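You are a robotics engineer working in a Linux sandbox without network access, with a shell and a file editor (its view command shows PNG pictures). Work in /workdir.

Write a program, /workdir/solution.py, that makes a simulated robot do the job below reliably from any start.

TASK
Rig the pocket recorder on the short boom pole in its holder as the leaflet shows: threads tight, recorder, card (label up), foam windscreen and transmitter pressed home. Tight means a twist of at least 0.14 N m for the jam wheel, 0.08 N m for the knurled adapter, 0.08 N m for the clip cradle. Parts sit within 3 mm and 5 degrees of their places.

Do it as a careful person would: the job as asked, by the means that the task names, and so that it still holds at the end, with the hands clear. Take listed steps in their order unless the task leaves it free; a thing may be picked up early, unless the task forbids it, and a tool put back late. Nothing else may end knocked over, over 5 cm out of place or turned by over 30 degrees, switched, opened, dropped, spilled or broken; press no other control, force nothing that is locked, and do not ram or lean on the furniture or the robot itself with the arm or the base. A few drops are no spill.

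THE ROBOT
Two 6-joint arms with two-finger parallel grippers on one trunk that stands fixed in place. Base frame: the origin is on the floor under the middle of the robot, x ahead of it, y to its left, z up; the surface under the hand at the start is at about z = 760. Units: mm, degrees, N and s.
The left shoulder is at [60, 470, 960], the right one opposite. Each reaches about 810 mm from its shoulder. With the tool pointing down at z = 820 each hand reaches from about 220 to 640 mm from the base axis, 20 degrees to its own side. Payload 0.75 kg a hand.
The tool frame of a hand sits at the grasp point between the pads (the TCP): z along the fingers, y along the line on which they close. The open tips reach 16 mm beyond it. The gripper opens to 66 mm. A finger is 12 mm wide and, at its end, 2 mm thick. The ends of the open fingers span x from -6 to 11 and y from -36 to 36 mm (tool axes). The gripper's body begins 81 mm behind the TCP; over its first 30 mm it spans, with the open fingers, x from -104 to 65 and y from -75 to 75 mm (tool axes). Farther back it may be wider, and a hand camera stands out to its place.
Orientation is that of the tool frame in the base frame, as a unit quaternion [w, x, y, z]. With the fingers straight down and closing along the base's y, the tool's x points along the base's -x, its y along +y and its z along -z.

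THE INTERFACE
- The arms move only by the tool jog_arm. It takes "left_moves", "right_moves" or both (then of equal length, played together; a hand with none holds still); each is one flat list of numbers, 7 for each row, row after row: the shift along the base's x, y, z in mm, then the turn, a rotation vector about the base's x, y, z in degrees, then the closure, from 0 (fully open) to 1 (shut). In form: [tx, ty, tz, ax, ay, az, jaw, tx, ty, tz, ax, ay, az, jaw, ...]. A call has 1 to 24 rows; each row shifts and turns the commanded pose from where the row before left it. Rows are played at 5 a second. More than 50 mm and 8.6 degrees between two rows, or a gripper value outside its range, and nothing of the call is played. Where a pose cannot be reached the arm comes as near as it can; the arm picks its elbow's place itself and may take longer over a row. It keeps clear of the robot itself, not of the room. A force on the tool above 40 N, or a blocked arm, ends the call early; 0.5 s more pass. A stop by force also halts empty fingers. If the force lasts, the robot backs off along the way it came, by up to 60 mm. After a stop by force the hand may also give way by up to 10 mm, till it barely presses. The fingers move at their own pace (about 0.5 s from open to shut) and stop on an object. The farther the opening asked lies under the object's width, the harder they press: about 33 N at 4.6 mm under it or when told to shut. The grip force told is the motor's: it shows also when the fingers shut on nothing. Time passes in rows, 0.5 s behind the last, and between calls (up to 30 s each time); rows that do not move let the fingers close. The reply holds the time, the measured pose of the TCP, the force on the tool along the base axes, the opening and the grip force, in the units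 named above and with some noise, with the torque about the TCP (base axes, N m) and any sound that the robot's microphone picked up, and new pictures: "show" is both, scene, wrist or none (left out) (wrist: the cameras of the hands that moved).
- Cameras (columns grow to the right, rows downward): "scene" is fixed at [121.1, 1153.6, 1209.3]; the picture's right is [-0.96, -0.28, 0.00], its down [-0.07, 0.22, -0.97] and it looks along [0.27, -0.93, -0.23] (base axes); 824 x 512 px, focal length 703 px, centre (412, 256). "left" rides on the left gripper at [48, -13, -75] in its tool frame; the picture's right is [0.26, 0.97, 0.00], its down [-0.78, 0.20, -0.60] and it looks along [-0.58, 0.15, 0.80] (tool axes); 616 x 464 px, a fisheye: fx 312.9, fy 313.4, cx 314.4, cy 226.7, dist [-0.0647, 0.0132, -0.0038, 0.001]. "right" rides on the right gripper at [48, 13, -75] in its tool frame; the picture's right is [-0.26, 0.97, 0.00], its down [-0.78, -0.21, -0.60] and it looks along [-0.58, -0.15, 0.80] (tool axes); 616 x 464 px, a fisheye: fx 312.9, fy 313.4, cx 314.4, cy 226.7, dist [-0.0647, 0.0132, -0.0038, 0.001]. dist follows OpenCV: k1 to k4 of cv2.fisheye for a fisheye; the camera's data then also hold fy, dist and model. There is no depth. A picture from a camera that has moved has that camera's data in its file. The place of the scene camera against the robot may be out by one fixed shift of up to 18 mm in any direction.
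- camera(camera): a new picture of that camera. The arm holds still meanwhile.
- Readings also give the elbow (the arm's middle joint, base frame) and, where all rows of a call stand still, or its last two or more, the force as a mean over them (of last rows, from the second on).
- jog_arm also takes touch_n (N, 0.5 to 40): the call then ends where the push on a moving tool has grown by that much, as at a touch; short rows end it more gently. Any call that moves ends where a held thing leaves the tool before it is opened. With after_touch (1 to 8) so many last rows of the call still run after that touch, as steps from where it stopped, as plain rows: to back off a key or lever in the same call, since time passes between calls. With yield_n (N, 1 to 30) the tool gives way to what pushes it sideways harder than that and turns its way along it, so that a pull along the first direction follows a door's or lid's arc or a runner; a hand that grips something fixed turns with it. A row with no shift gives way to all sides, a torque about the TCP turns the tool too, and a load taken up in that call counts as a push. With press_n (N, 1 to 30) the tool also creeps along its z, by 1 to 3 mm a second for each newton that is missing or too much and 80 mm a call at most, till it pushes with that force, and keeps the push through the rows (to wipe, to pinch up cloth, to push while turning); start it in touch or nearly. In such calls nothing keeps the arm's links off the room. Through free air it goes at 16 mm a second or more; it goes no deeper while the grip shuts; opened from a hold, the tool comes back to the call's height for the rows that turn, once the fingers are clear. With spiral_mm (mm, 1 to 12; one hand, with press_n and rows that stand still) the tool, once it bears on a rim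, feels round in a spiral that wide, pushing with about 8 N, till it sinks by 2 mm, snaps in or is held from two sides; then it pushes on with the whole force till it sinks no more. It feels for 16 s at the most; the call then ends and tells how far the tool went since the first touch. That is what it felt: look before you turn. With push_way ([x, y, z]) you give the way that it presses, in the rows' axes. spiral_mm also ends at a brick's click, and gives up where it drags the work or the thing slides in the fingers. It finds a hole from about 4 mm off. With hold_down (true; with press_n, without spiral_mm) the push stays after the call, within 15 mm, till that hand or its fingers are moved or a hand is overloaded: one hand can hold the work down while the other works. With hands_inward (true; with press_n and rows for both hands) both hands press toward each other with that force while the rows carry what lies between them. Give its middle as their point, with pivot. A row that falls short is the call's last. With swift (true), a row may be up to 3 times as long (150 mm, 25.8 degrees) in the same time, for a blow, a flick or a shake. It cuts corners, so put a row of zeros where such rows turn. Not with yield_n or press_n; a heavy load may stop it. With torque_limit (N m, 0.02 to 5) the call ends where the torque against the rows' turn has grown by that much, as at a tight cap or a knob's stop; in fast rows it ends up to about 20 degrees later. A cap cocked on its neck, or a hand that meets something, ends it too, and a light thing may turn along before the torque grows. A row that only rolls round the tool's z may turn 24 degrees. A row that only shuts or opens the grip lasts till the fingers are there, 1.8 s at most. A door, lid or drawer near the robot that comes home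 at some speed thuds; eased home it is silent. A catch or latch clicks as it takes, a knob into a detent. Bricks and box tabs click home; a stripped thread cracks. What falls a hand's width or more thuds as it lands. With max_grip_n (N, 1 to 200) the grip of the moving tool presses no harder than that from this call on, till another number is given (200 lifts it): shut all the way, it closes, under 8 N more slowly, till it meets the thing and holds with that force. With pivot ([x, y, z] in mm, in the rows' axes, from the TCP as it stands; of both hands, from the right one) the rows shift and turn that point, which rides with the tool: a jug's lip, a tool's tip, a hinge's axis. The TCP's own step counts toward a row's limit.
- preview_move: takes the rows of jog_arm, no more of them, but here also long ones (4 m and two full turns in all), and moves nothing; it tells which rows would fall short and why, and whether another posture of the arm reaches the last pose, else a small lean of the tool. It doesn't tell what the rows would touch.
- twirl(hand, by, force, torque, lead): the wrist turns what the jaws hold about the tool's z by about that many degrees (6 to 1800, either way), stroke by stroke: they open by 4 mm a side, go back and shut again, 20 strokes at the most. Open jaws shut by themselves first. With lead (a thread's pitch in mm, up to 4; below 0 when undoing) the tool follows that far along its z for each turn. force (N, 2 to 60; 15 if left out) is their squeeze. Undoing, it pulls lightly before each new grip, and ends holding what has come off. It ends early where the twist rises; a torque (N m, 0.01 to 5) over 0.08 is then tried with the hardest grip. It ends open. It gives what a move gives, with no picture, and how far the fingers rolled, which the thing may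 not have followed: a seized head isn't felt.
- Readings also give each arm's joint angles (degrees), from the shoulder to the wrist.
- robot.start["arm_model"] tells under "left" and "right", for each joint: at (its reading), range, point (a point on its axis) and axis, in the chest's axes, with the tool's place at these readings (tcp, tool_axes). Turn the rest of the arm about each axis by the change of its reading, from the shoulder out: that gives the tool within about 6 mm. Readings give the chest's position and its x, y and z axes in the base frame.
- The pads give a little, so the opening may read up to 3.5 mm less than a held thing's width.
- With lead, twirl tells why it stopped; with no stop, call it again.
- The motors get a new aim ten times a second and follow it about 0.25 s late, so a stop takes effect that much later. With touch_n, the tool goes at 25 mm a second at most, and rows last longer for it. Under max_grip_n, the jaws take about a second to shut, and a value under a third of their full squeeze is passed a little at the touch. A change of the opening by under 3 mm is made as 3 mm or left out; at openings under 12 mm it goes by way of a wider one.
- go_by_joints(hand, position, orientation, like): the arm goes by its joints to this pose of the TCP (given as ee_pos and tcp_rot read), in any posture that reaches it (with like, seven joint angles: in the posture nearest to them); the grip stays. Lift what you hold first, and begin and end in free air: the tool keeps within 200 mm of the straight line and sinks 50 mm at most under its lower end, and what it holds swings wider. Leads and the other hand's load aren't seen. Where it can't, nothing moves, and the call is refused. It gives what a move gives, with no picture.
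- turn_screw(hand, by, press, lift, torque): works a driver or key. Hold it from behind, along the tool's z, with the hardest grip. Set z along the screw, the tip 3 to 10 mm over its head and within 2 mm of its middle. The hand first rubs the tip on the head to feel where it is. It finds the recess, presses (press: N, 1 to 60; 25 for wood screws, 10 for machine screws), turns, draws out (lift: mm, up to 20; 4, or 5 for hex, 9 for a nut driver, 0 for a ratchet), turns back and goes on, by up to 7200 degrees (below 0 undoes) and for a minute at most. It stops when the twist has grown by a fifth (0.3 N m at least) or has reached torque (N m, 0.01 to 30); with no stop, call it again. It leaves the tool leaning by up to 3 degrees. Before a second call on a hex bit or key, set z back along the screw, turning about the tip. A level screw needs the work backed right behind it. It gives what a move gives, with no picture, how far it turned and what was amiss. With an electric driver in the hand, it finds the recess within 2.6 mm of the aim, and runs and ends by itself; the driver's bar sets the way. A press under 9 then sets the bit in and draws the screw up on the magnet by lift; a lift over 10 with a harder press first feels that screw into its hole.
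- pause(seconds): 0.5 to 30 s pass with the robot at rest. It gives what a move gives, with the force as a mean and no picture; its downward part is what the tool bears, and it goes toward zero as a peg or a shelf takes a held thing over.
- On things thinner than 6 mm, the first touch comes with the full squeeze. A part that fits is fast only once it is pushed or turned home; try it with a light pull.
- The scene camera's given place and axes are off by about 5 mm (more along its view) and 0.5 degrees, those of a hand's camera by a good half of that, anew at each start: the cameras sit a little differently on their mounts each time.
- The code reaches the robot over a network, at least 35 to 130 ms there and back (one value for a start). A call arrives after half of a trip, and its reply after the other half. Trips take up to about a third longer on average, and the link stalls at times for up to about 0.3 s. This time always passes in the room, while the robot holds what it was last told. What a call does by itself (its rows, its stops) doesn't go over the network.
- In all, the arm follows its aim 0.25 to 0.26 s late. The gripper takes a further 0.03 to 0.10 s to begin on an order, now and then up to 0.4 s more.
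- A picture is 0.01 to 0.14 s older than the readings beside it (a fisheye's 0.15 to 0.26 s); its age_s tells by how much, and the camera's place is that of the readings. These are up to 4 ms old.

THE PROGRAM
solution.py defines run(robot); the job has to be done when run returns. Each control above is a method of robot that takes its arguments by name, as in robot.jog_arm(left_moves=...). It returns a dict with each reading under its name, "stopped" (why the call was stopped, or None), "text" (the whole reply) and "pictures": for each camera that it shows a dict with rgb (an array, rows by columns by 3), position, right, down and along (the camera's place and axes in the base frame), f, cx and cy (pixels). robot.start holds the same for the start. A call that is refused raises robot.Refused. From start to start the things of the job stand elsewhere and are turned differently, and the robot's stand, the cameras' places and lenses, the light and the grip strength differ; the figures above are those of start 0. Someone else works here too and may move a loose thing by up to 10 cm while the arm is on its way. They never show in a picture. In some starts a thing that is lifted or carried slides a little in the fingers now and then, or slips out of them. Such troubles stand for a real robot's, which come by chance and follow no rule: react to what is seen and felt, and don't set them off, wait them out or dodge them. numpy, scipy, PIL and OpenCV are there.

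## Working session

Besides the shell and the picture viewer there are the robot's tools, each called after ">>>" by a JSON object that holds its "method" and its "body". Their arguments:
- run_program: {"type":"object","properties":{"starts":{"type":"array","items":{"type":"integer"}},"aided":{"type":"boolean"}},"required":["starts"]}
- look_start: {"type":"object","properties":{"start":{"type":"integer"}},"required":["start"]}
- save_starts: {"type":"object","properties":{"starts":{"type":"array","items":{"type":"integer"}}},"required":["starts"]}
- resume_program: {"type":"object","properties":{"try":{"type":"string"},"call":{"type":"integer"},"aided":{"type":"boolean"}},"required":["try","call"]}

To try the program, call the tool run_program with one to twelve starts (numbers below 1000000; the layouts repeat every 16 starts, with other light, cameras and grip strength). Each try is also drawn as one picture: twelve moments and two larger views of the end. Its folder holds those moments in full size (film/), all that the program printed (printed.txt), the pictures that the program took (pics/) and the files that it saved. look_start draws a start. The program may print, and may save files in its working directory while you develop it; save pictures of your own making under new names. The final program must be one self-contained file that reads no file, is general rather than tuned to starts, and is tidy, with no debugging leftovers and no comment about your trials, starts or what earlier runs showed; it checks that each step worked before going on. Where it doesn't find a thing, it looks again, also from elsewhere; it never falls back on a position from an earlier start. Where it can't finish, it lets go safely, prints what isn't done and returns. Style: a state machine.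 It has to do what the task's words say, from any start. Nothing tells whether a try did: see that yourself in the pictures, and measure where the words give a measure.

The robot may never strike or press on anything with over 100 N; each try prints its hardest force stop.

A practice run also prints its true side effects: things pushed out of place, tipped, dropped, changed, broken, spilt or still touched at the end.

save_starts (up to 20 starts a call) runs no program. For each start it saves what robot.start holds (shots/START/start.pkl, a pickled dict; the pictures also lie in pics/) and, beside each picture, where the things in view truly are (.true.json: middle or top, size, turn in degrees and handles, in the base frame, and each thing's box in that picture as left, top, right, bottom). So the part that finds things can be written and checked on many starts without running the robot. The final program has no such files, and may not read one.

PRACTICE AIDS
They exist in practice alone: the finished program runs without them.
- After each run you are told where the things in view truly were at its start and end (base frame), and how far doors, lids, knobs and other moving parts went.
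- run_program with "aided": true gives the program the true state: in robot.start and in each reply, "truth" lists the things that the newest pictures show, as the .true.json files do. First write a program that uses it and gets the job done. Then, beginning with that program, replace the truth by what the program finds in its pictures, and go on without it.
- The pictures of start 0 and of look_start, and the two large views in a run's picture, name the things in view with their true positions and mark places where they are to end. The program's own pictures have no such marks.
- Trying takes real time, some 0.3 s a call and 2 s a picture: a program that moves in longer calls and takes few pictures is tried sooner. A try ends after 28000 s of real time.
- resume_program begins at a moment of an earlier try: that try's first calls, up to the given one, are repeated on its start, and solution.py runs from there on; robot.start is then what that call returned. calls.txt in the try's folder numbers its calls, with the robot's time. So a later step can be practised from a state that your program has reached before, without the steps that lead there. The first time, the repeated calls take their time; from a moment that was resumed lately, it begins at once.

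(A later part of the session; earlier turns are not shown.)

```bash
cd /workdir; cat src/80_rigging*
```

```text
# ----------------------------------------------------------------------------------------------------------------------
# The threads
# ----------------------------------------------------------------------------------------------------------------------
class Thread:
    """Heights of a part's lower face: on the screw's end, where the thread begins, and when it is tight."""

    def __init__(self, rim, home, turns, pitch):
        self.rim, self.home, self.pitch = rim, home, pitch
        self.entry = home + turns * pitch


ADAPTER_HOME = STUD_SHOULDER + WHEEL_HEIGHT
THREADS = {"wheel": Thread(STUD_TOP, STUD_SHOULDER, 4, 1.59),
           "adapter": Thread(STUD_TOP, ADAPTER_HOME, 3, 1.59),
           "cradle": Thread(ADAPTER_HOME + ADAPTER_HEIGHT + 0.3, ADAPTER_HOME + ADAPTER_BODY, 4, 1.27)}
TWISTS = {"wheel": 0.25, "adapter": 0.12}
CRADLE_YAW, FIRST_TURN, STROKE_STEP = 180.0, 60.0, 7.5
CRANK_SPOT, CRANK_BITE, CRANK_FORCE = np.array([35.0, -37.0, CRADLE_FLOOR + 15.0]), 7.0, 9.5


class Screwer(Handler):
    def __init__(self, robot):
        super().__init__(robot)
        self.to_turn, self.stop_yaw = {}, CRADLE_YAW

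    def on_stud(self, height, yaw=0.0, offset=(0.0, 0.0)):
        return flat(*(self.parts["stud"][:2, 3] + offset), height, yaw)

    def fit_near(self, pictures, pieces, frame, spread, covers=()):
        """A fit from the expected place; if that is poor, the best of fits from other places and turns."""
        fit = Fit(pictures, pieces, frame, spread, (14, 10, 7, 5, 3, 2, 2), covers)
        if fit.quality < 0.45:
            guesses = [shifted(frame, shift) for shift in corners(np.arange(-24, 25, 8), np.arange(-24, 25, 8), (0,))]
            guesses += [swung(frame, self.parts["stud"][:3, 3], yaw * EZ) for yaw in range(10, 360, 10)]
            other = max((Fit(pictures, pieces, guess, spread, (14, 10, 7, 5, 3, 2, 2), covers) for guess in guesses),
                        key=lambda other: other.quality)
            if other.quality > fit.quality + 0.1:
                return other
        return fit

    def move_stud(self, place):
        shift = np.r_[place[:2], 0.0] - self.on_stud(0.0)[:3, 3]
        for name in ("holder", "stud", *self.to_turn):
            self.parts[name] = shifted(self.parts[name], shift)

    def fit_stack(self, pictures, below, covers=()):
        """A fit of the stud with the parts that are tight on it."""
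        pieces = SHAPES["stud"][1::2] if "adapter" in below else SHAPES["stud"]
        for name in below:
            pieces = pieces + moved(SHAPES[name], pose(THREADS[name].home * EZ))
        return self.fit_near(pictures, pieces, self.on_stud(0.0), loose((3.0, 3.0, 0.5), (0.1, 0.1, 0.5)), covers)

    def measure_stud(self, below):
        """Find the stud's axis from close by. False if the stud is not seen."""
        pictures = []
        for _ in range(3):
            pictures = self.views(self.on_stud(98.0)[:3, 3], 140.0, 2, pictures, elevation=35.0, without=("stud", *below))
            fit = self.fit_stack(pictures, below)
            note('stud', fit.frame[:3, 3], round(fit.quality, 2))
            if fit.quality > 0.3:
                self.move_stud(fit.frame[:3, 3])
                return True
        return False

    def stands_pull(self, hand, highest):
        """Pull the load upward, harder if that decides nothing. True if it stays down, but for what the arm gives."""
        low = hand.part[2, 3]
        for pull in (7.0, 11.0):
            hand.plunge(shifted(hand.tool, pull * EZ), hand.seat[:3, 3], EZ)
            height = hand.part[2, 3]
            self.inspect(hand)
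            height = min(height, hand.part[2, 3])
            sh(hand, 'pulled')
            if hand.force[2] < -4.5 or height > low + 2.5:
                break
        return height < min(low + np.clip(-0.3 * hand.force[2], 0.0, 2.0) + 1.0, highest)

    def start_thread(self, name):
        """Set a part on the screw's end and turn it till a light pull shows that it has caught. A part comes tight
        at the yaw where it caught, so the cradle has to catch at once if it is to end along the pole."""
        thread = THREADS[name]
        self.to_turn.pop(name, None)
        below = list(THREADS)[:list(THREADS).index(name)]
        if not self.measure_stud(below) and name not in self.upset:
            raise Trouble("the stud was not seen")
        steps = ((thread.rim + 25.0, 0.0), (thread.rim, 0.0), (thread.entry, FIRST_TURN / 2), (thread.entry, FIRST_TURN))
        yaws = [CRADLE_YAW] if name == "cradle" else np.arange(0.0, 360.0, 15.0)
        hand, way = self.fetch(name, np.array([[self.on_stud(z, yaw - turned) for z, turned in steps] for yaw in yaws]))

        def at(height, turned=0.0, offset=(0.0, 0.0)):
            return self.on_stud(height, yaw_of(way[0]) - turned, offset) @ inverse(hand.seat)

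        def wind(start, end, offset):
            low = max(thread.entry, hand.part[2, 3] - 2.0) - 1.5
            turning = [at(low, turned, offset) for turned in np.r_[start, np.linspace(start, end, 12)]]
            hand.follow(hand.joints(np.array(turning)), free=False, strain=hand.strain(hand.seat[:3, 3], -3.5 * EZ))

        def find_screw(offset):
            for circles in ((), (2.4,), (2.4, 3.6)):
                hand.plunge(at(first - 1.5, 0.0, offset), hand.seat[:3, 3], -EZ, circles)
                self.inspect(hand)
                sh(hand, 'plunged')
                if hand.part[2, 3] < (first + 1.0 if circles else thread.rim - 2.5):
                    break
            return hand.part[:2, 3] - self.parts["stud"][:2, 3]

        def sink(offset):
            for _ in range(4 * (first > thread.entry)):
                hand.push(at(thread.entry, 0.0, offset), hand.seat[:3, 3], -EZ, 1.0, lead=3.0)
                sh(hand, 'sunk')
                if hand.part[2, 3] < thread.entry + 1.0:
                    break
            for _ in range(2):
                hand.push(at(thread.entry, 0.0, offset), hand.seat[:3, 3], -EZ, 4.0)
                sh(hand, 'seated')

        first, misses = max(thread.entry, thread.rim - 2.5), 0
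        self.travel(hand, hand.calibration.joints(at(thread.rim + 18.0)))
        for attempt in range(9):
            offset = self.random.normal(0.0, min(0.3 * attempt, 1.2), 2)
            self.inspect(hand, carried=True)
            hand.slide(at(thread.rim + 6.0), 4.0)
            hand.settle(at(thread.rim + 3.5, 0.0, offset), hand.seat[:3, 3], across=0.5, along=1.5)
            sh(hand, 'over')
            offset = find_screw(offset)
            on_screw = hand.part[2, 3] < thread.rim + min(0.3 + 0.6 * attempt, 2.0) and norm(offset) < 4.0
            misses = 0 if on_screw else misses + 1
            if on_screw:
                sink(offset)
                trial = 10.0 if name == "cradle" and attempt < 7 else FIRST_TURN
                wind(0.0, trial, offset)
                sh(hand, 'turned')
                if self.stands_pull(hand, thread.entry + 3.5):
                    wind(trial, FIRST_TURN, offset)
                    self.move_stud(self.on_stud(0.0, 0.0, 0.5 * offset)[:3, 3])
                    self.to_turn[name] = 360.0 * (thread.entry - thread.home) / thread.pitch - FIRST_TURN
                    self.release(hand)
                    self.parts[name] = self.on_stud(thread.entry, yaw_of(self.parts[name]))
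                    return
            hand.slide(shifted(hand.tool, (thread.rim + 10.0 - hand.part[2, 3]) * EZ), 4.0)
            hand.slide(at(thread.rim + 12.0))
            if misses == 4:
                raise Slid("the %s does not find the screw" % name)
        raise Trouble("the %s did not catch its thread" % name)

    def measure_height(self, name):
        """Look at a part on the stud from the side, and tell how far it stands over its seat."""
        frame, pictures = self.parts[name], []
        for _ in range(2):
            pictures = self.views(apply(frame, middle_of(name)), 150.0, 2, pictures, elevation=35.0,
                                  without=("stud", *THREADS))
            fit = self.fit_near(pictures, SHAPES[name], frame, loose(3.0, (0.3, 0.3, 8.0)))
            note('height', name, fit.frame[:3, 3], round(yaw_of(fit.frame), 1), round(fit.quality, 2))
            if fit.quality > 0.3:
                self.move_stud(fit.frame[:3, 3])
                self.parts[name] = flat(*fit.frame[:3, 3], yaw_of(fit.frame))
                return fit.frame[2, 3] - THREADS[name].home
        raise Lost("the %s was not seen on the stud" % name)

    def sweep(self, name):
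        """The hand and the tool frames of the best clockwise stroke round a part that is down on the stud."""
        azimuths = -STROKE_STEP * np.arange(48 + 20)
        boxes, best = self.boxes(name, "stud"), (-np.inf, None, None)
        centre = self.on_stud(THREADS[name].home)
        for hand in self.hands.values():
            for lean, spin, _ in corners(np.arange(0, 56, 5), (0, 180), (0,)):
                turns = tool_turns(azimuths, lean, spin)
                tools = centre @ (pinches(4.6 * EZ, turns, 6.5) if name == "wheel" else ring_grips(turns, 1.5, ADAPTER_BODY))
                ease = self.ease(hand, np.stack([tools[:-1], tools[1:]], axis=1), WIDTHS[name] + 13.0, boxes)
                q = hand.calibration.joints(tools)
                ease[np.abs(np.diff(q, axis=0)).max(axis=1) > 20.0] = -np.inf
                for count in (20, 16, 12, 8, 6):
                    worst = np.lib.stride_tricks.sliding_window_view(ease, count).min(axis=1)
                    for first in np.argsort(-worst)[:6]:
                        score = worst[first] + 0.1 * count - lean / 30.0
                        entry = np.array([tools[first] @ pose((0.0, 0.0, -40.0)), tools[first]])
                        if score > best[0] and np.isfinite(self.ease(hand, entry[None], OPEN, boxes)[0]):
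                            best = (score, hand, tools[first:first + count + 1])
        if best[1] is None:
            raise Trouble("no hand can turn the " + name)
        return best[1:]

    def stroke(self, hand, name, tools, friction):
        """Turn the gripped part along a stroke, in short steps where its seat may be near. True once it is tight."""
        index = firm = 0
        while index < len(tools) - 1:
            part = tools[index + 1:index + (7 if self.to_turn[name] > 150.0 and not firm else 2)]
            if not hand.follow(hand.joints(part), free=False) or not hand.holds(name, WIDTHS[name]):
                raise Trouble("the fingers lost the " + name)
            index, self.to_turn[name] = index + len(part), self.to_turn[name] - STROKE_STEP * len(part)
            if hand.twist - friction > TWISTS[name]:
                hand.wait(3)
            firm = firm + 1 if hand.twist - friction > TWISTS[name] else 0
            TW.append(hand.twist - friction)
            if firm == (1 if name == "wheel" else 3):
                return True
        return False

    def run_down(self, name):
        """Turn wheel or adapter stroke by stroke, till it stands a twist well over the one asked."""
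        thread, pad, wide = THREADS[name], np.array([PAD, 0.0, 10.0]), WIDTHS[name] + 13.0
        self.measure_height(name)
        hand, stroke = self.sweep(name)

        def tools():
            rise = thread.pitch * max(0.0, self.to_turn[name]) / 360.0
            return shifted(stroke, rise * (1.0 if name == "wheel" else 0.5) * EZ)

        note('sweep', name, hand.side, len(stroke) - 1, 'lean', round(180 - tilt_of(stroke[0])))
        self.travel(hand, hand.calibration.joints(tools()[0] @ pose((0.0, 0.0, -40.0))), wide)
        hand.look()
        hand.slide(tools()[0], 6.0)
        friction = []
        for part in np.array_split(tools()[1:], 6):
            hand.follow(hand.joints(part))
            friction.append(hand.twist)
        note('friction', np.array2string(np.array(friction), precision=2))
        tight = False
        while not tight:
            if self.to_turn[name] < -720.0:
                self.to_turn[name] = 0.0
                raise Trouble("the %s did not come tight" % name)
            hand.follow(hand.joints(tools()[-2::-1]))
            hand.settle(tools()[0], pad, across=1.0, along=1.2)
            hand.grip(0.0, 13.0 if name == "wheel" else 200.0)
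            tight = self.stroke(hand, name, tools(), np.median(friction))
            note('stroke', CALLS[0], round(self.to_turn[name]), (100 * np.array(TW)).round().astype(int), hand.gap, TW.clear())
            hand.relax()
            hand.grip(wide)
        self.parts[name] = self.on_stud(thread.home)
        self.withdraw(hand)
        if self.measure_height(name) > 1.3:
            raise Trouble("the %s is not down on its seat" % name)

    def crank_grip(self, riders):
        """The hand and its orientation with which the shut finger tips best go round the stud."""
        azimuth, lean, spin = corners(np.arange(-90, 91, 15), np.arange(0, 51, 5), (0, 180)).T
        turns = tool_turns(azimuth, lean, spin)
        spots = [apply(self.on_stud(THREADS["cradle"].entry, yaw), CRANK_SPOT) for yaw in range(0, 360, 30)]
        tools = pinches(np.array(spots + [spots[-1] + 30.0 * EZ]), turns[:, None], CRANK_BITE)
        boxes = self.boxes("stud", *THREADS, *riders)
        scores = {side: self.ease(hand, tools, 0.0, boxes) - lean / 20.0 - spin / 900.0 for side, hand in self.hands.items()}
        side = max(scores, key=lambda side: scores[side].max())
        if not np.isfinite(scores[side].max()):
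            raise Trouble("no hand can turn the cradle")
        return self.hands[side], turns[scores[side].argmax()]

    def cradle_to_turn(self):
        """The count of what the cradle has still to turn, corrected by how it was last seen."""
        self.to_turn["cradle"] += wrap(yaw_of(self.parts["cradle"]) - self.stop_yaw - self.to_turn["cradle"])
        return self.to_turn["cradle"]

    def crank(self):
        """Drive the cradle round with the shut finger tips against the outside of a wing, till it stands a firm push."""
        def place(left):
            return self.on_stud(thread.home + thread.pitch * max(0.0, left) / 360.0, self.stop_yaw + left)

        def at(left, shift=np.zeros(3)):
            return pinches(apply(place(left), CRANK_SPOT + shift), rotation, CRANK_BITE)

        thread, tip = THREADS["cradle"], np.array([PAD, 0.0, TIP - CRANK_BITE])
        self.free_hands()
        riders = [name for name, frame in self.parts.items() if name not in TWISTS and frame[2, 3] > STUD_SHOULDER]
        hand, rotation = self.crank_grip(riders)
        left, outward = self.cradle_to_turn() + 40.0, unit(CRANK_SPOT * (1, 1, 0))
        note('crank', hand.side, 'lean', round(180 - tilt_of(pose(rotation=rotation))), 'left', left)
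        self.travel(hand, hand.calibration.joints(at(left, 30.0 * EZ)), 0.0)
        hand.look()
        hand.settle(at(left, 18.0 * EZ), tip, across=1.5)
        hand.slide(at(left), 5.0)
        force, crept, trim = 2.0, 0.0, np.zeros(3)
        while force <= CRANK_FORCE:
            if left < -500.0:
                raise Lost("the cradle did not come tight")
            ahead = left - np.array([0.5, 1.0]) * (2.0 if force > 2.0 else 12.0 if left > 20.0 else 7.0)
            push = -force * about(2, self.stop_yaw + ahead + 15.0)[:, :, 0]
            hand.follow(hand.joints(np.array([at(angle, trim) for angle in ahead])), free=False, rest=int(force > 2.0),
                        strain=hand.strain(tip, push))
            spot = apply(inverse(place(left)) @ hand.tool, tip)
            gone = math.degrees(np.angle(complex(*CRANK_SPOT[:2]) / complex(*spot[:2])))
            missed = (norm(CRANK_SPOT[:2]) - norm(spot[:2])) * outward + (CRANK_SPOT[2] - spot[2]) * EZ
            trim = np.clip(0.8 * trim + 0.4 * missed, -3.0, 3.0)
            if force > 2.0 or gone < 3.0 or norm(missed) > 3.5: note('crank', CALLS[0], round(left), round(gone, 1), force, round(missed @ outward, 1), round(missed[2], 1), hand.force)
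            left, crept = left - gone, crept + gone
            self.to_turn["cradle"] = min(left, self.to_turn["cradle"])
            if gone > (3.0 if force == 2.0 else 6.0) or crept > 15.0:
                force, crept = 2.0, 0.0
            elif force == 2.0 or gone < 1.5:
                force += 2.5
        hand.relax()
        hand.slide(at(left + 20.0), 4.0)
        hand.slide(shifted(hand.tool, 30.0 * EZ))
        change = place(self.to_turn["cradle"]) @ inverse(self.parts["cradle"])
        for name in riders:
            self.parts[name] = change @ self.parts[name]

    def tighten_cradle(self):
        """The cradle is tight when it stands the push after all its turns, down on the adapter."""
        self.measure_height("cradle")
        self.crank()
        height, left = self.measure_height("cradle"), self.cradle_to_turn()
        if height > 3.0 or (left > 20.0 and (height > 0.8 or abs(wrap(left)) > 20.0)):
            raise Trouble("the cradle is not at its stop")
        self.stop_yaw, self.to_turn["cradle"] = yaw_of(self.parts["cradle"]), 0.0
        self.parts["cradle"][2, 3] = THREADS["cradle"].home
```

```bash
cd /workdir; cat runs/063_start215/printed.txt; wc -l runs/063_start215/calls.txt; head -c 1500 runs/063_start215/calls.txt; ls runs/063_start215/pics | wc -l; cat src/90_machine.py
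```

```text
The recorder is rigged.
1099 runs/063_start215/calls.txt
1 0.1 s camera
2 0.2 s camera
3 0.3 s camera
4 3.7 s jog_arm
5 6.3 s jog_arm
6 7.3 s jog_arm
7 7.4 s camera
8 11.5 s jog_arm
9 12.5 s jog_arm
10 12.6 s camera
11 17.1 s jog_arm
12 18.1 s jog_arm
13 18.2 s camera
14 21.1 s jog_arm
15 22.1 s jog_arm
16 22.2 s camera
17 25.5 s jog_arm
18 26.5 s jog_arm
19 26.6 s camera
20 32.1 s jog_arm
21 34.5 s jog_arm
22 35.4 s jog_arm
23 35.5 s camera
24 41.0 s jog_arm
25 43.0 s jog_arm
26 44.0 s jog_arm
27 44.1 s camera
28 47.1 s jog_arm
29 48.1 s jog_arm
30 48.1 s camera
31 51.9 s jog_arm
32 52.9 s jog_arm
33 53.0 s camera
34 56.5 s jog_arm
35 57.5 s jog_arm
36 57.5 s camera
37 62.3 s jog_arm
38 63.3 s jog_arm
39 63.4 s camera
40 67.6 s jog_arm
41 68.8 s jog_arm
42 68.8 s camera
43 77.6 s jog_arm
44 78.6 s jog_arm
45 78.7 s camera
46 84.3 s jog_arm
47 85.8 s jog_arm
48 86.8 s jog_arm
49 86.9 s camera
50 91.2 s jog_arm
51 94.0 s jog_arm
52 95.0 s jog_arm
53 95.0 s camera
54 98.5 s jog_arm
55 99.5 s jog_arm
56 99.6 s camera
57 105.0 s jog_arm
58 106.1 s jog_arm
59 106.2 s camera
60 107.7 s jog_arm
61 108.9 s jog_arm
62 110.7 s jog_arm
63 112.3 s jog_arm
64 114.3 s jog_arm
65 115.3 s jog_arm
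66 115.4 s camera
67 119.7 s jog_arm
68 120.7 s jog_arm
69 120.8 s camera
70 122.5 s jog_arm
71 123.9 s jog_arm
72 124.9 s jog_arm
73 125.0 s camera
74 128.3 s jog_arm
75 129.3 s jog_arm
76 129.4 s camera
77 134.3 s jog_arm
78 135.3 s jog_arm
79 135.4 s camera
80 136.9 s jog_arm
81 137.9 s jog_arm
82 138.9 s jog_arm
83 139.0 s camera
84 140.2 s jog_arm
85288
# ----------------------------------------------------------------------------------------------------------------------
# The state machine
# ----------------------------------------------------------------------------------------------------------------------
# State: (action, its arguments, the next state, the state to go back to if a thing is not where it should be).
STATES = {
    "find the board": (Rigger.place_board, (), "find the parts", None),
    "find the parts": (Rigger.take_stock, (), "start the wheel", "find the board"),
    "start the wheel": (Rigger.start_thread, ("wheel",), "tighten the wheel", None),
    "tighten the wheel": (Rigger.run_down, ("wheel",), "start the adapter", "start the wheel"),
    "start the adapter": (Rigger.start_thread, ("adapter",), "tighten the adapter", None),
    "tighten the adapter": (Rigger.run_down, ("adapter",), "start the cradle", "start the adapter"),
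    "start the cradle": (Rigger.start_thread, ("cradle",), "tighten the cradle", None),
    "tighten the cradle": (Rigger.tighten_cradle, (), "set in the recorder", "start the cradle"),
    "set in the recorder": (Rigger.insert, ("recorder",), "press the recorder home", None),
    "press the recorder home": (Rigger.press_home, ("recorder",), "set in the card", "set in the recorder"),
    "set in the card": (Rigger.insert, ("card",), "press the card home", "set in the recorder"),
    "press the card home": (Rigger.press_home, ("card",), "set on the foam", "set in the card"),
    "set on the foam": (Rigger.insert, ("foam",), "press the foam home", "set in the recorder"),
    "press the foam home": (Rigger.press_home, ("foam",), "set in the transmitter", "set on the foam"),
    "set in the transmitter": (Rigger.insert, ("transmitter",), "press the transmitter home", "set in the recorder"),
    "press the transmitter home": (Rigger.press_home, ("transmitter",), "leave the rig tight", "set in the transmitter"),
    "leave the rig tight": (Rigger.keep_tight, (True,), None, "set in the recorder"),
}
TRIES = 10


def work(rigger, state):
    """Go through the states; a state that fails is tried again. Gives the state that could not be done, if any."""
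    failures = dict.fromkeys(STATES, 0)
    while state:
        action, arguments, following, earlier = STATES[state]
        enter_state(rigger, state)
        try:
            action(rigger, *arguments)
            state = following
        except (Trouble, ArithmeticError, LookupError, ValueError, cv2.error) as trouble:
            print("%s: %s" % (state, trouble))
            note('TROUBLE', CALLS[0], state, trouble, '' if isinstance(trouble, Trouble) else 'Error ' + traceback.format_exc())
            failures[state] += 1
            rigger.upset.update(arguments)
            rigger.let_go(keep=failures[state] % 2 == 1 and failures[state] < TRIES and not isinstance(trouble, Slid))
            if failures[state] == TRIES:
                return state
            if isinstance(trouble, Lost) and earlier:
                state = earlier
    return None


def run(robot):
    rigger = Rigger(robot)
    stuck = work(rigger, "find the board")
    rigger.clear_hands()
    print("Not done: " + ", ".join(list(STATES)[list(STATES).index(stuck):]) if stuck else "The recorder is rigged.")
```

View /workdir/runs/063_start215/film.png

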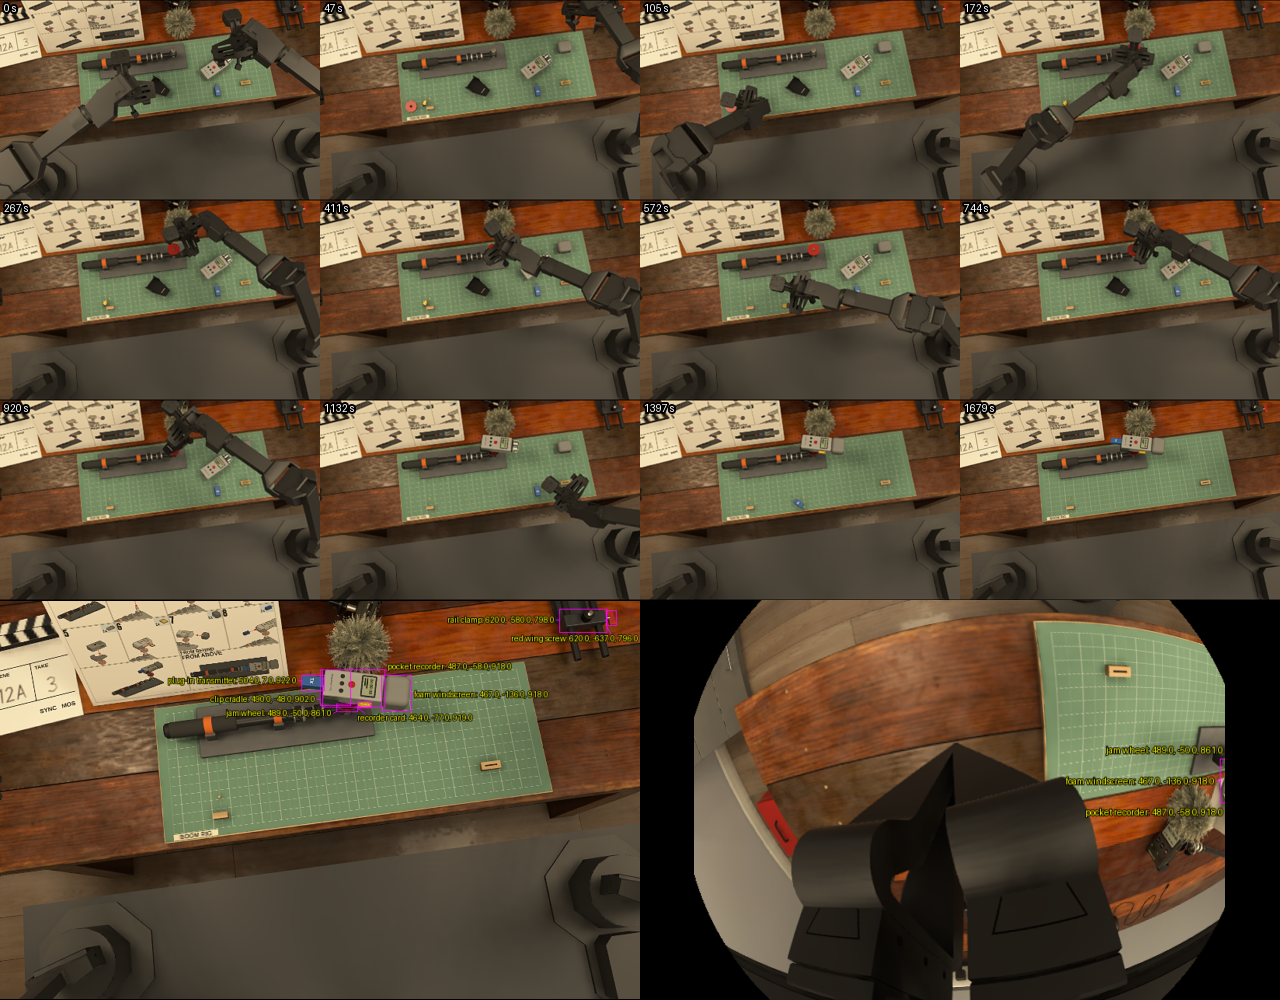

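```bash
cd /workdir; awk '$2>740 && $2<1135 {printf "%s:%s%s ", $1, $2, substr($4,1,1)}' runs/063_start215/calls.txt; echo; ls runs/063_start215/pics | grep png | tr '\n' ' '; cat dev/v1.py; cat dev/t8.py; cat dev/rec.py
```

```text
455:741.1j 456:742.3j 457:744.3j 458:746.3j 459:747.9j 460:748.9j 461:750.1j 462:754.1j 463:755.3j 464:756.5j 465:757.7j 466:758.9j 467:760.1j 468:762.1j 469:763.2j 470:764.4j 471:765.6j 472:766.6j 473:767.6j 474:768.6j 475:769.6j 476:770.6j 477:771.8j 478:772.7j 479:773.7j 480:774.9j 481:778.9j 482:780.1j 483:781.3j 484:782.5j 485:783.6j 486:784.5j 487:785.5j 488:786.5j 489:787.5j 490:788.5j 491:789.7j 492:790.9j 493:792.0j 494:793.2j 495:794.4j 496:795.4j 497:796.4j 498:797.5j 499:798.7j 500:799.7j 501:800.9j 502:802.0j 503:803.2j 504:804.2j 505:805.4j 506:807.2j 507:809.8j 508:810.8j 509:810.9c 510:814.1j 511:815.1j 512:815.2c 513:820.8j 514:821.8j 515:821.9c 516:827.8j 517:829.2j 518:830.2j 519:830.3c 520:832.8j 521:833.8j 522:833.9c 523:836.6j 524:837.6j 525:837.7c 526:842.0j 527:843.0j 528:843.0c 529:844.6j 530:845.8j 531:847.0j 532:848.8j 533:850.0j 534:851.1j 535:852.4j 536:854.0j 537:855.8j 538:856.8j 539:856.9c 540:861.0j 541:862.0j 542:862.0c 543:863.7j 544:864.9j 545:866.1j 546:867.4j 547:868.8j 548:869.7j 549:869.8c 550:873.3j 551:874.3j 552:874.3c 553:879.4j 554:880.4j 555:880.4c 556:882.1j 557:883.5j 558:886.9j 559:888.3j 560:889.2j 561:889.3c 562:893.0j 563:893.9j 564:895.1j 565:896.9j 566:898.3j 567:899.3j 568:899.4c 569:902.3j 570:903.2j 571:903.3c 572:906.9j 573:907.9j 574:907.9c 575:909.2j 576:910.4j 577:911.9j 578:913.1j 579:914.3j 580:915.5j 581:916.7j 582:917.9j 583:919.1j 584:920.3j 585:921.5j 586:922.7j 587:923.9j 588:925.1j 589:926.3j 590:927.5j 591:928.7j 592:929.9j 593:931.1j 594:932.4j 595:933.5j 596:934.7j 597:935.9j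 598:937.1j 599:938.3j 600:939.5j 601:940.8j 602:941.9j 603:943.1j 604:944.3j 605:945.5j 606:946.9j 607:948.0j 608:949.2j 609:950.5j 610:951.7j 611:952.9j 612:954.0j 613:955.2j 614:956.4j 615:957.6j 616:958.8j 617:960.0j 618:961.2j 619:962.4j 620:963.5j 621:964.7j 622:965.9j 623:967.1j 624:968.3j 625:969.5j 626:970.6j 627:971.8j 628:973.0j 629:974.2j 630:975.4j 631:976.6j 632:977.8j 633:979.1j 634:980.3j 635:981.5j 636:982.7j 637:983.9j 638:985.1j 639:986.3j 640:987.5j 641:988.6j 642:989.9j 643:991.0j 644:992.2j 645:993.4j 646:994.6j 647:995.8j 648:997.0j 649:998.1j 650:999.3j 651:1000.5j 652:1001.7j 653:1002.9j 654:1004.1j 655:1005.3j 656:1006.5j 657:1007.7j 658:1008.8j 659:1010.0j 660:1011.2j 661:1012.4j 662:1013.6j 663:1014.8j 664:1016.1j 665:1017.3j 666:1018.5j 667:1019.7j 668:1020.9j 669:1022.0j 670:1023.2j 671:1024.6j 672:1026.0j 673:1027.4j 674:1028.5j 675:1030.3j 676:1031.9j 677:1034.1j 678:1035.1j 679:1035.2c 680:1039.1j 681:1040.2j 682:1040.2c 683:1042.8j 684:1043.8j 685:1043.9c 686:1048.2j 687:1049.2j 688:1049.2c 689:1055.1j 690:1057.3j 691:1058.3j 692:1058.4c 693:1059.9j 694:1061.1j 695:1062.3j 696:1064.1j 697:1065.3j 698:1067.0j 699:1069.0j 700:1070.0j 701:1070.0c 702:1074.2j 703:1075.2j 704:1075.3c 705:1077.1j 706:1078.1j 707:1078.2c 708:1079.8j 709:1081.0j 710:1082.0j 711:1082.1c 712:1083.6j 713:1084.8j 714:1086.2j 715:1087.6j 716:1089.0j 717:1090.4j 718:1091.4j 719:1091.5c 720:1093.1j 721:1094.5j 722:1095.9j 723:1097.3j 724:1098.6j 725:1100.0j 726:1101.4j 727:1102.8j 728:1104.2j 729:1105.4j 730:1106.6j 731:1108.5j 732:1111.9j 733:1112.9j 734:1113.0c 735:1118.5j 736:1119.3j 737:1120.3j 738:1120.3c 739:1124.4j 740:1125.4j 741:1125.5c 742:1128.8j 743:1129.8j 744:1129.9c 745:1132.2j 746:1133.2j 747:1133.3c 
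000_left.png 000_right.png 000_scene.png 001_scene.png 002_right.png 003_left.png 008_left.png 012_left.png 016_left.png 019_left.png 023_left.png 028_left.png 033_right.png 037_right.png 041_right.png 044_right.png 048_right.png 052_right.png 056_right.png 061_right.png 066_left.png 070_left.png 074_left.png 082_left.png 086_left.png 090_left.png 094_left.png 098_left.png 1002_left.png 1005_left.png 1008_left.png 1011_left.png 102_left.png 1031_left.png 1036_left.png 1059_left.png 1063_left.png 1082_left.png 1096_right.png 1105_left.png 1128_right.png 1131_right.png 1134_right.png 1139_right.png 113_left.png 1143_right.png 1159_right.png 1162_right.png 117_left.png 120_left.png 125_left.png 134_left.png 137_left.png 145_left.png 153_left.png 157_left.png 163_right.png 313_right.png 316_right.png 319_right.png 323_right.png 327_right.png 332_left.png 336_left.png 342_left.png 345_left.png 357_left.png 360_left.png 363_left.png 370_left.png 375_left.png 386_left.png 389_left.png 395_right.png 402_right.png 405_right.png 415_right.png 419_right.png 425_right.png 432_right.png 435_right.png 438_right.png 560_right.png 563_right.png 566_right.png 571_right.png 574_right.png 577_right.png 580_right.png 591_right.png 594_right.png 601_right.png 605_right.png 608_right.png 614_right.png 621_right.png 624_right.png 627_right.png 735_right.png 738_right.png 741_right.png 744_right.png 748_right.png 757_right.png 761_right.png 764_right.png 768_right.png 776_right.png 791_right.png 795_right.png 798_right.png 801_right.png 805_right.png 808_right.png 819_right.png 823_right.png 826_right.png 830_right.png 841_right.png 863_right.png 866_right.png 869_right.png 872_right.png 875_right.png 878_right.png 881_right.png 884_right.png 894_right.png 897_right.png 900_right.png 906_right.png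 921_right.png 945_right.png 948_right.png 951_right.png 954_right.png 957_right.png 960_right.png 963_right.png 972_right.png 976_right.png 984_right.png 987_right.png 994_left.png from t8 import *
import sys
run,st,lo,hi=map(int,sys.argv[1:5])
sel=[(n,f) for n,f in raw(run,st) if lo<=int(n.split('_')[0])<=hi]
show([cv2.resize(img(f)[20:400,100:520],(378,342)) for n,f in sel],4,[n for n,f in sel])
from lib import *
def raw(run,st):
    d=rundir(run,st)+'/pics/'
    out=[]
    for f in sorted(glob.glob(d+'*.png'),key=lambda f:(int(os.path.basename(f).split('_')[0]),f)):
        out.append((os.path.basename(f)[:-4],f))
    return out
def img(f): return cv2.imread(f)[...,::-1].copy()
if __name__=='__main__':
    R=raw(59,207); print([n for n,f in R][:40],len(R))
    sel=[x for x in R if 'scene' not in x[0]][:12]
    show([cv2.resize(img(f),(462,348)) for n,f in sel],4,[n for n,f in sel])
    st={'pictures':{k:dict(json.load(open(rundir(59,207)+'/pics/000_%s.json'%k)),rgb=img(rundir(59,207)+'/pics/000_%s.png'%k)) for k in ('scene','left','right')}}
    print(find_board(st))
import pickle, time, traceback
LOG = []
_out = open('notes.txt', 'w')
np.set_printoptions(linewidth=200, suppress=True, precision=1)


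def tilt_of(frame):
    return math.degrees(math.acos(np.clip(frame[2, 2], -1.0, 1.0)))


def note(*a):
    print(*a, file=_out, flush=True)


_look = Hand.look


def _logged_look(self, cells=0):
    guess = self.tool @ self.calibration.mount
    p = _look(self, cells)
    LOG.append(dict(side=self.side, rgb=p.rgb, lens=dict(f=p.focal[0], fy=p.focal[1], cx=p.centre[0], cy=p.centre[1], dist=p.dist),
                    frame=p.frame, tool=p.tool, located=p.located, gap=self.gap, gain=self.gain, q=self.q, load=self.load, seat=self.seat,
                    call=CALLS[0], time=self.robot.last.get('time', 0), truth=self.robot.last.get('truth')))
    note('look', len(LOG) - 1, 'call', CALLS[0], self.side, p.located, small_steps(guess, p.frame))
    return p


Hand.look = _logged_look
CALLS = [0]


class Counted:
    def __init__(self, robot):
        self.robot, self.start, self.Refused, self.last = robot, robot.start, robot.Refused, robot.start

    def __getattr__(self, name):
        def call(**k):
            CALLS[0] += 1
            r = getattr(self.robot, name)(**k)
            self.__dict__['last'] = r
            t = [l for l in r['text'].split('\n') if not (l.startswith(('time', 'left_', 'right_', 'chest', 'stops so')) or 'joints allow' in l)]
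            if name != 'camera' and (t or r.get('stopped')):
                note('   call', CALLS[0], name, r.get('stopped'), t)
            return r
        return call


def off_truth(B, name, frame):
    """fitted middle minus true centre, fitted and true tilt"""
    for t in LOG[-1].get('truth') or []:
        if t['name'] == NAMES[name]:
            pts = apply(frame, solid_points(name))
            return 'TRUTH %s tilt %d/%d' % (apply(frame, middle_of(name)) + TRUE_BOARD(ROBOT[0]) - t['centre'], tilt_of(frame), t['tilt'])
    return ''


def dump():
    for e in LOG:
        if not isinstance(e['rgb'], bytes):
            e['rgb'] = cv2.imencode('.png', e['rgb'])[1].tobytes()
    pickle.dump(LOG, open('log.pkl', 'wb'))
    pickle.dump(READS, open('reads.pkl', 'wb'))


_run = run


def experiment(robot):
    ROBOT.append(robot)
    if 'STATE' in globals():
        B = restore(robot, STATE)
        B.__class__ = Rigger
        print('stuck', work(B, B.extra['state']))
        for side in list(B.out): B.park(B.hands[side])
    else:
        _run(robot)


ROBOT, TW = [], []


def enter_state(B, state):
    B.extra = dict(state=state)
    if CALLS[0] and 'truth' in ROBOT[0].start:
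        r = ROBOT[0].camera(camera=list(B.out)[0])
        for t in r.get('truth', []):
            if t['name'] in [NAMES[k] for k in NAMES if k in PREVIOUS[0] or (k == 'adapter' and 'tighten the cradle' == PREVIOUS[0]) or (k == 'cradle' and 'press' in PREVIOUS[0])]: note('   TRUE', t['name'], t['centre'], t['yaw'], t['tilt'])
    PREVIOUS[0] = state
    checkpoint(B, state)


PREVIOUS = ['']


def run(robot):
    try:
        experiment(Counted(robot))
    except Exception:
        note(traceback.format_exc())
        print(traceback.format_exc()[-600:])
    dump()


def state_of(B):
    return dict(fur_side=B.fur_side, board=B.board, parts=B.parts, fixtures=B.fixtures, out=B.out, to_turn=B.to_turn, fitted=B.fitted, pressed=B.pressed, snapped=B.snapped, pops=B.pops, jostled=B.jostled, upset=B.upset, searches=B.searches, slides=B.slides, doubts=B.doubts, stop_yaw=B.stop_yaw, holds={k: (h.side, g) for k, (h, g) in B.holds.items()}, extra=getattr(B, 'extra', {}),
                hands={s: {k: v for k, v in h.__dict__.items() if k not in ('robot', 'reply', 'calibration', 'kinematics')}
                       | dict(cal={k: v for k, v in h.calibration.__dict__.items() if k != 'kinematics'}, kin=h.kinematics.__dict__)
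                       for s, h in B.hands.items()})


def checkpoint(B, tag=''):
    pickle.dump(state_of(B), open('state_%d.pkl' % CALLS[0], 'wb'))
    note('CHECKPOINT', CALLS[0], tag)


def restore(robot, text):
    import base64, zlib
    s = pickle.loads(zlib.decompress(base64.b64decode(text)))
    B = Bench.__new__(Bench)
    B.board, B.parts, B.fixtures, B.out, B.extra = s['board'], s['parts'], s['fixtures'], s['out'], s['extra']
    B.robot, B.shots = robot, []
    B.random, B.hands, B.pictures = np.random.default_rng(1), {}, []
    for side, d in s['hands'].items():
        h = B.hands[side] = Hand.__new__(Hand)
        h.kinematics = Kinematics.__new__(Kinematics)
        h.kinematics.__dict__.update(d.pop('kin'))
        h.calibration = Calibration.__new__(Calibration)
        h.calibration.__dict__.update(d.pop('cal'), kinematics=h.kinematics)
        h.__dict__.update(d, robot=robot)
    CALLS[0] = RESUMED_AT
    B.to_turn = s.get('to_turn', {'wheel': 1380.0})
    B.fitted, B.slides, B.stop_yaw = s.get('fitted', set()), s['slides'], s['stop_yaw']
    B.pressed, B.pops, B.snapped = s['pressed'], s['pops'], s.get('snapped', set())
    B.jostled = s.get('jostled', False)
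    B.fur_side = s.get("fur_side", 142.0)
    B.doubts = s.get('doubts', dict.fromkeys(WIDTHS, 0))
    B.upset, B.searches = s.get('upset', set()), s.get('searches', dict.fromkeys(WIDTHS, 0))
    B.holds = {k: (B.hands[side], g) for k, (side, g) in s.get('holds', {}).items()}
    return B


def true_of(robot, B, name):
    for t in robot.camera(camera='scene').get('truth', []):
        if name in t['name']:
            return np.array(t['centre']) - TRUE_BOARD(robot), t['yaw'], t['tilt']


def TRUE_BOARD(robot, keep=[]):
    if not keep:
        for t in robot.start.get('truth', []) + robot.robot.camera(camera='scene')['truth']:
            if t['name'] == 'work board':
                keep.append(np.array([t['centre'][0], t['centre'][1], 771.0]))
    return keep[0]


READS = []
_send = Hand.send


def _logged_send(self, *a, **k):
    r = _send(self, *a, **k)
    READS.append(dict(side=self.side, call=CALLS[0], q=self.q, aim=self.aim, force=self.force, moment=self.moment, gap=self.gap))
    return r


Hand.send = _logged_send
```

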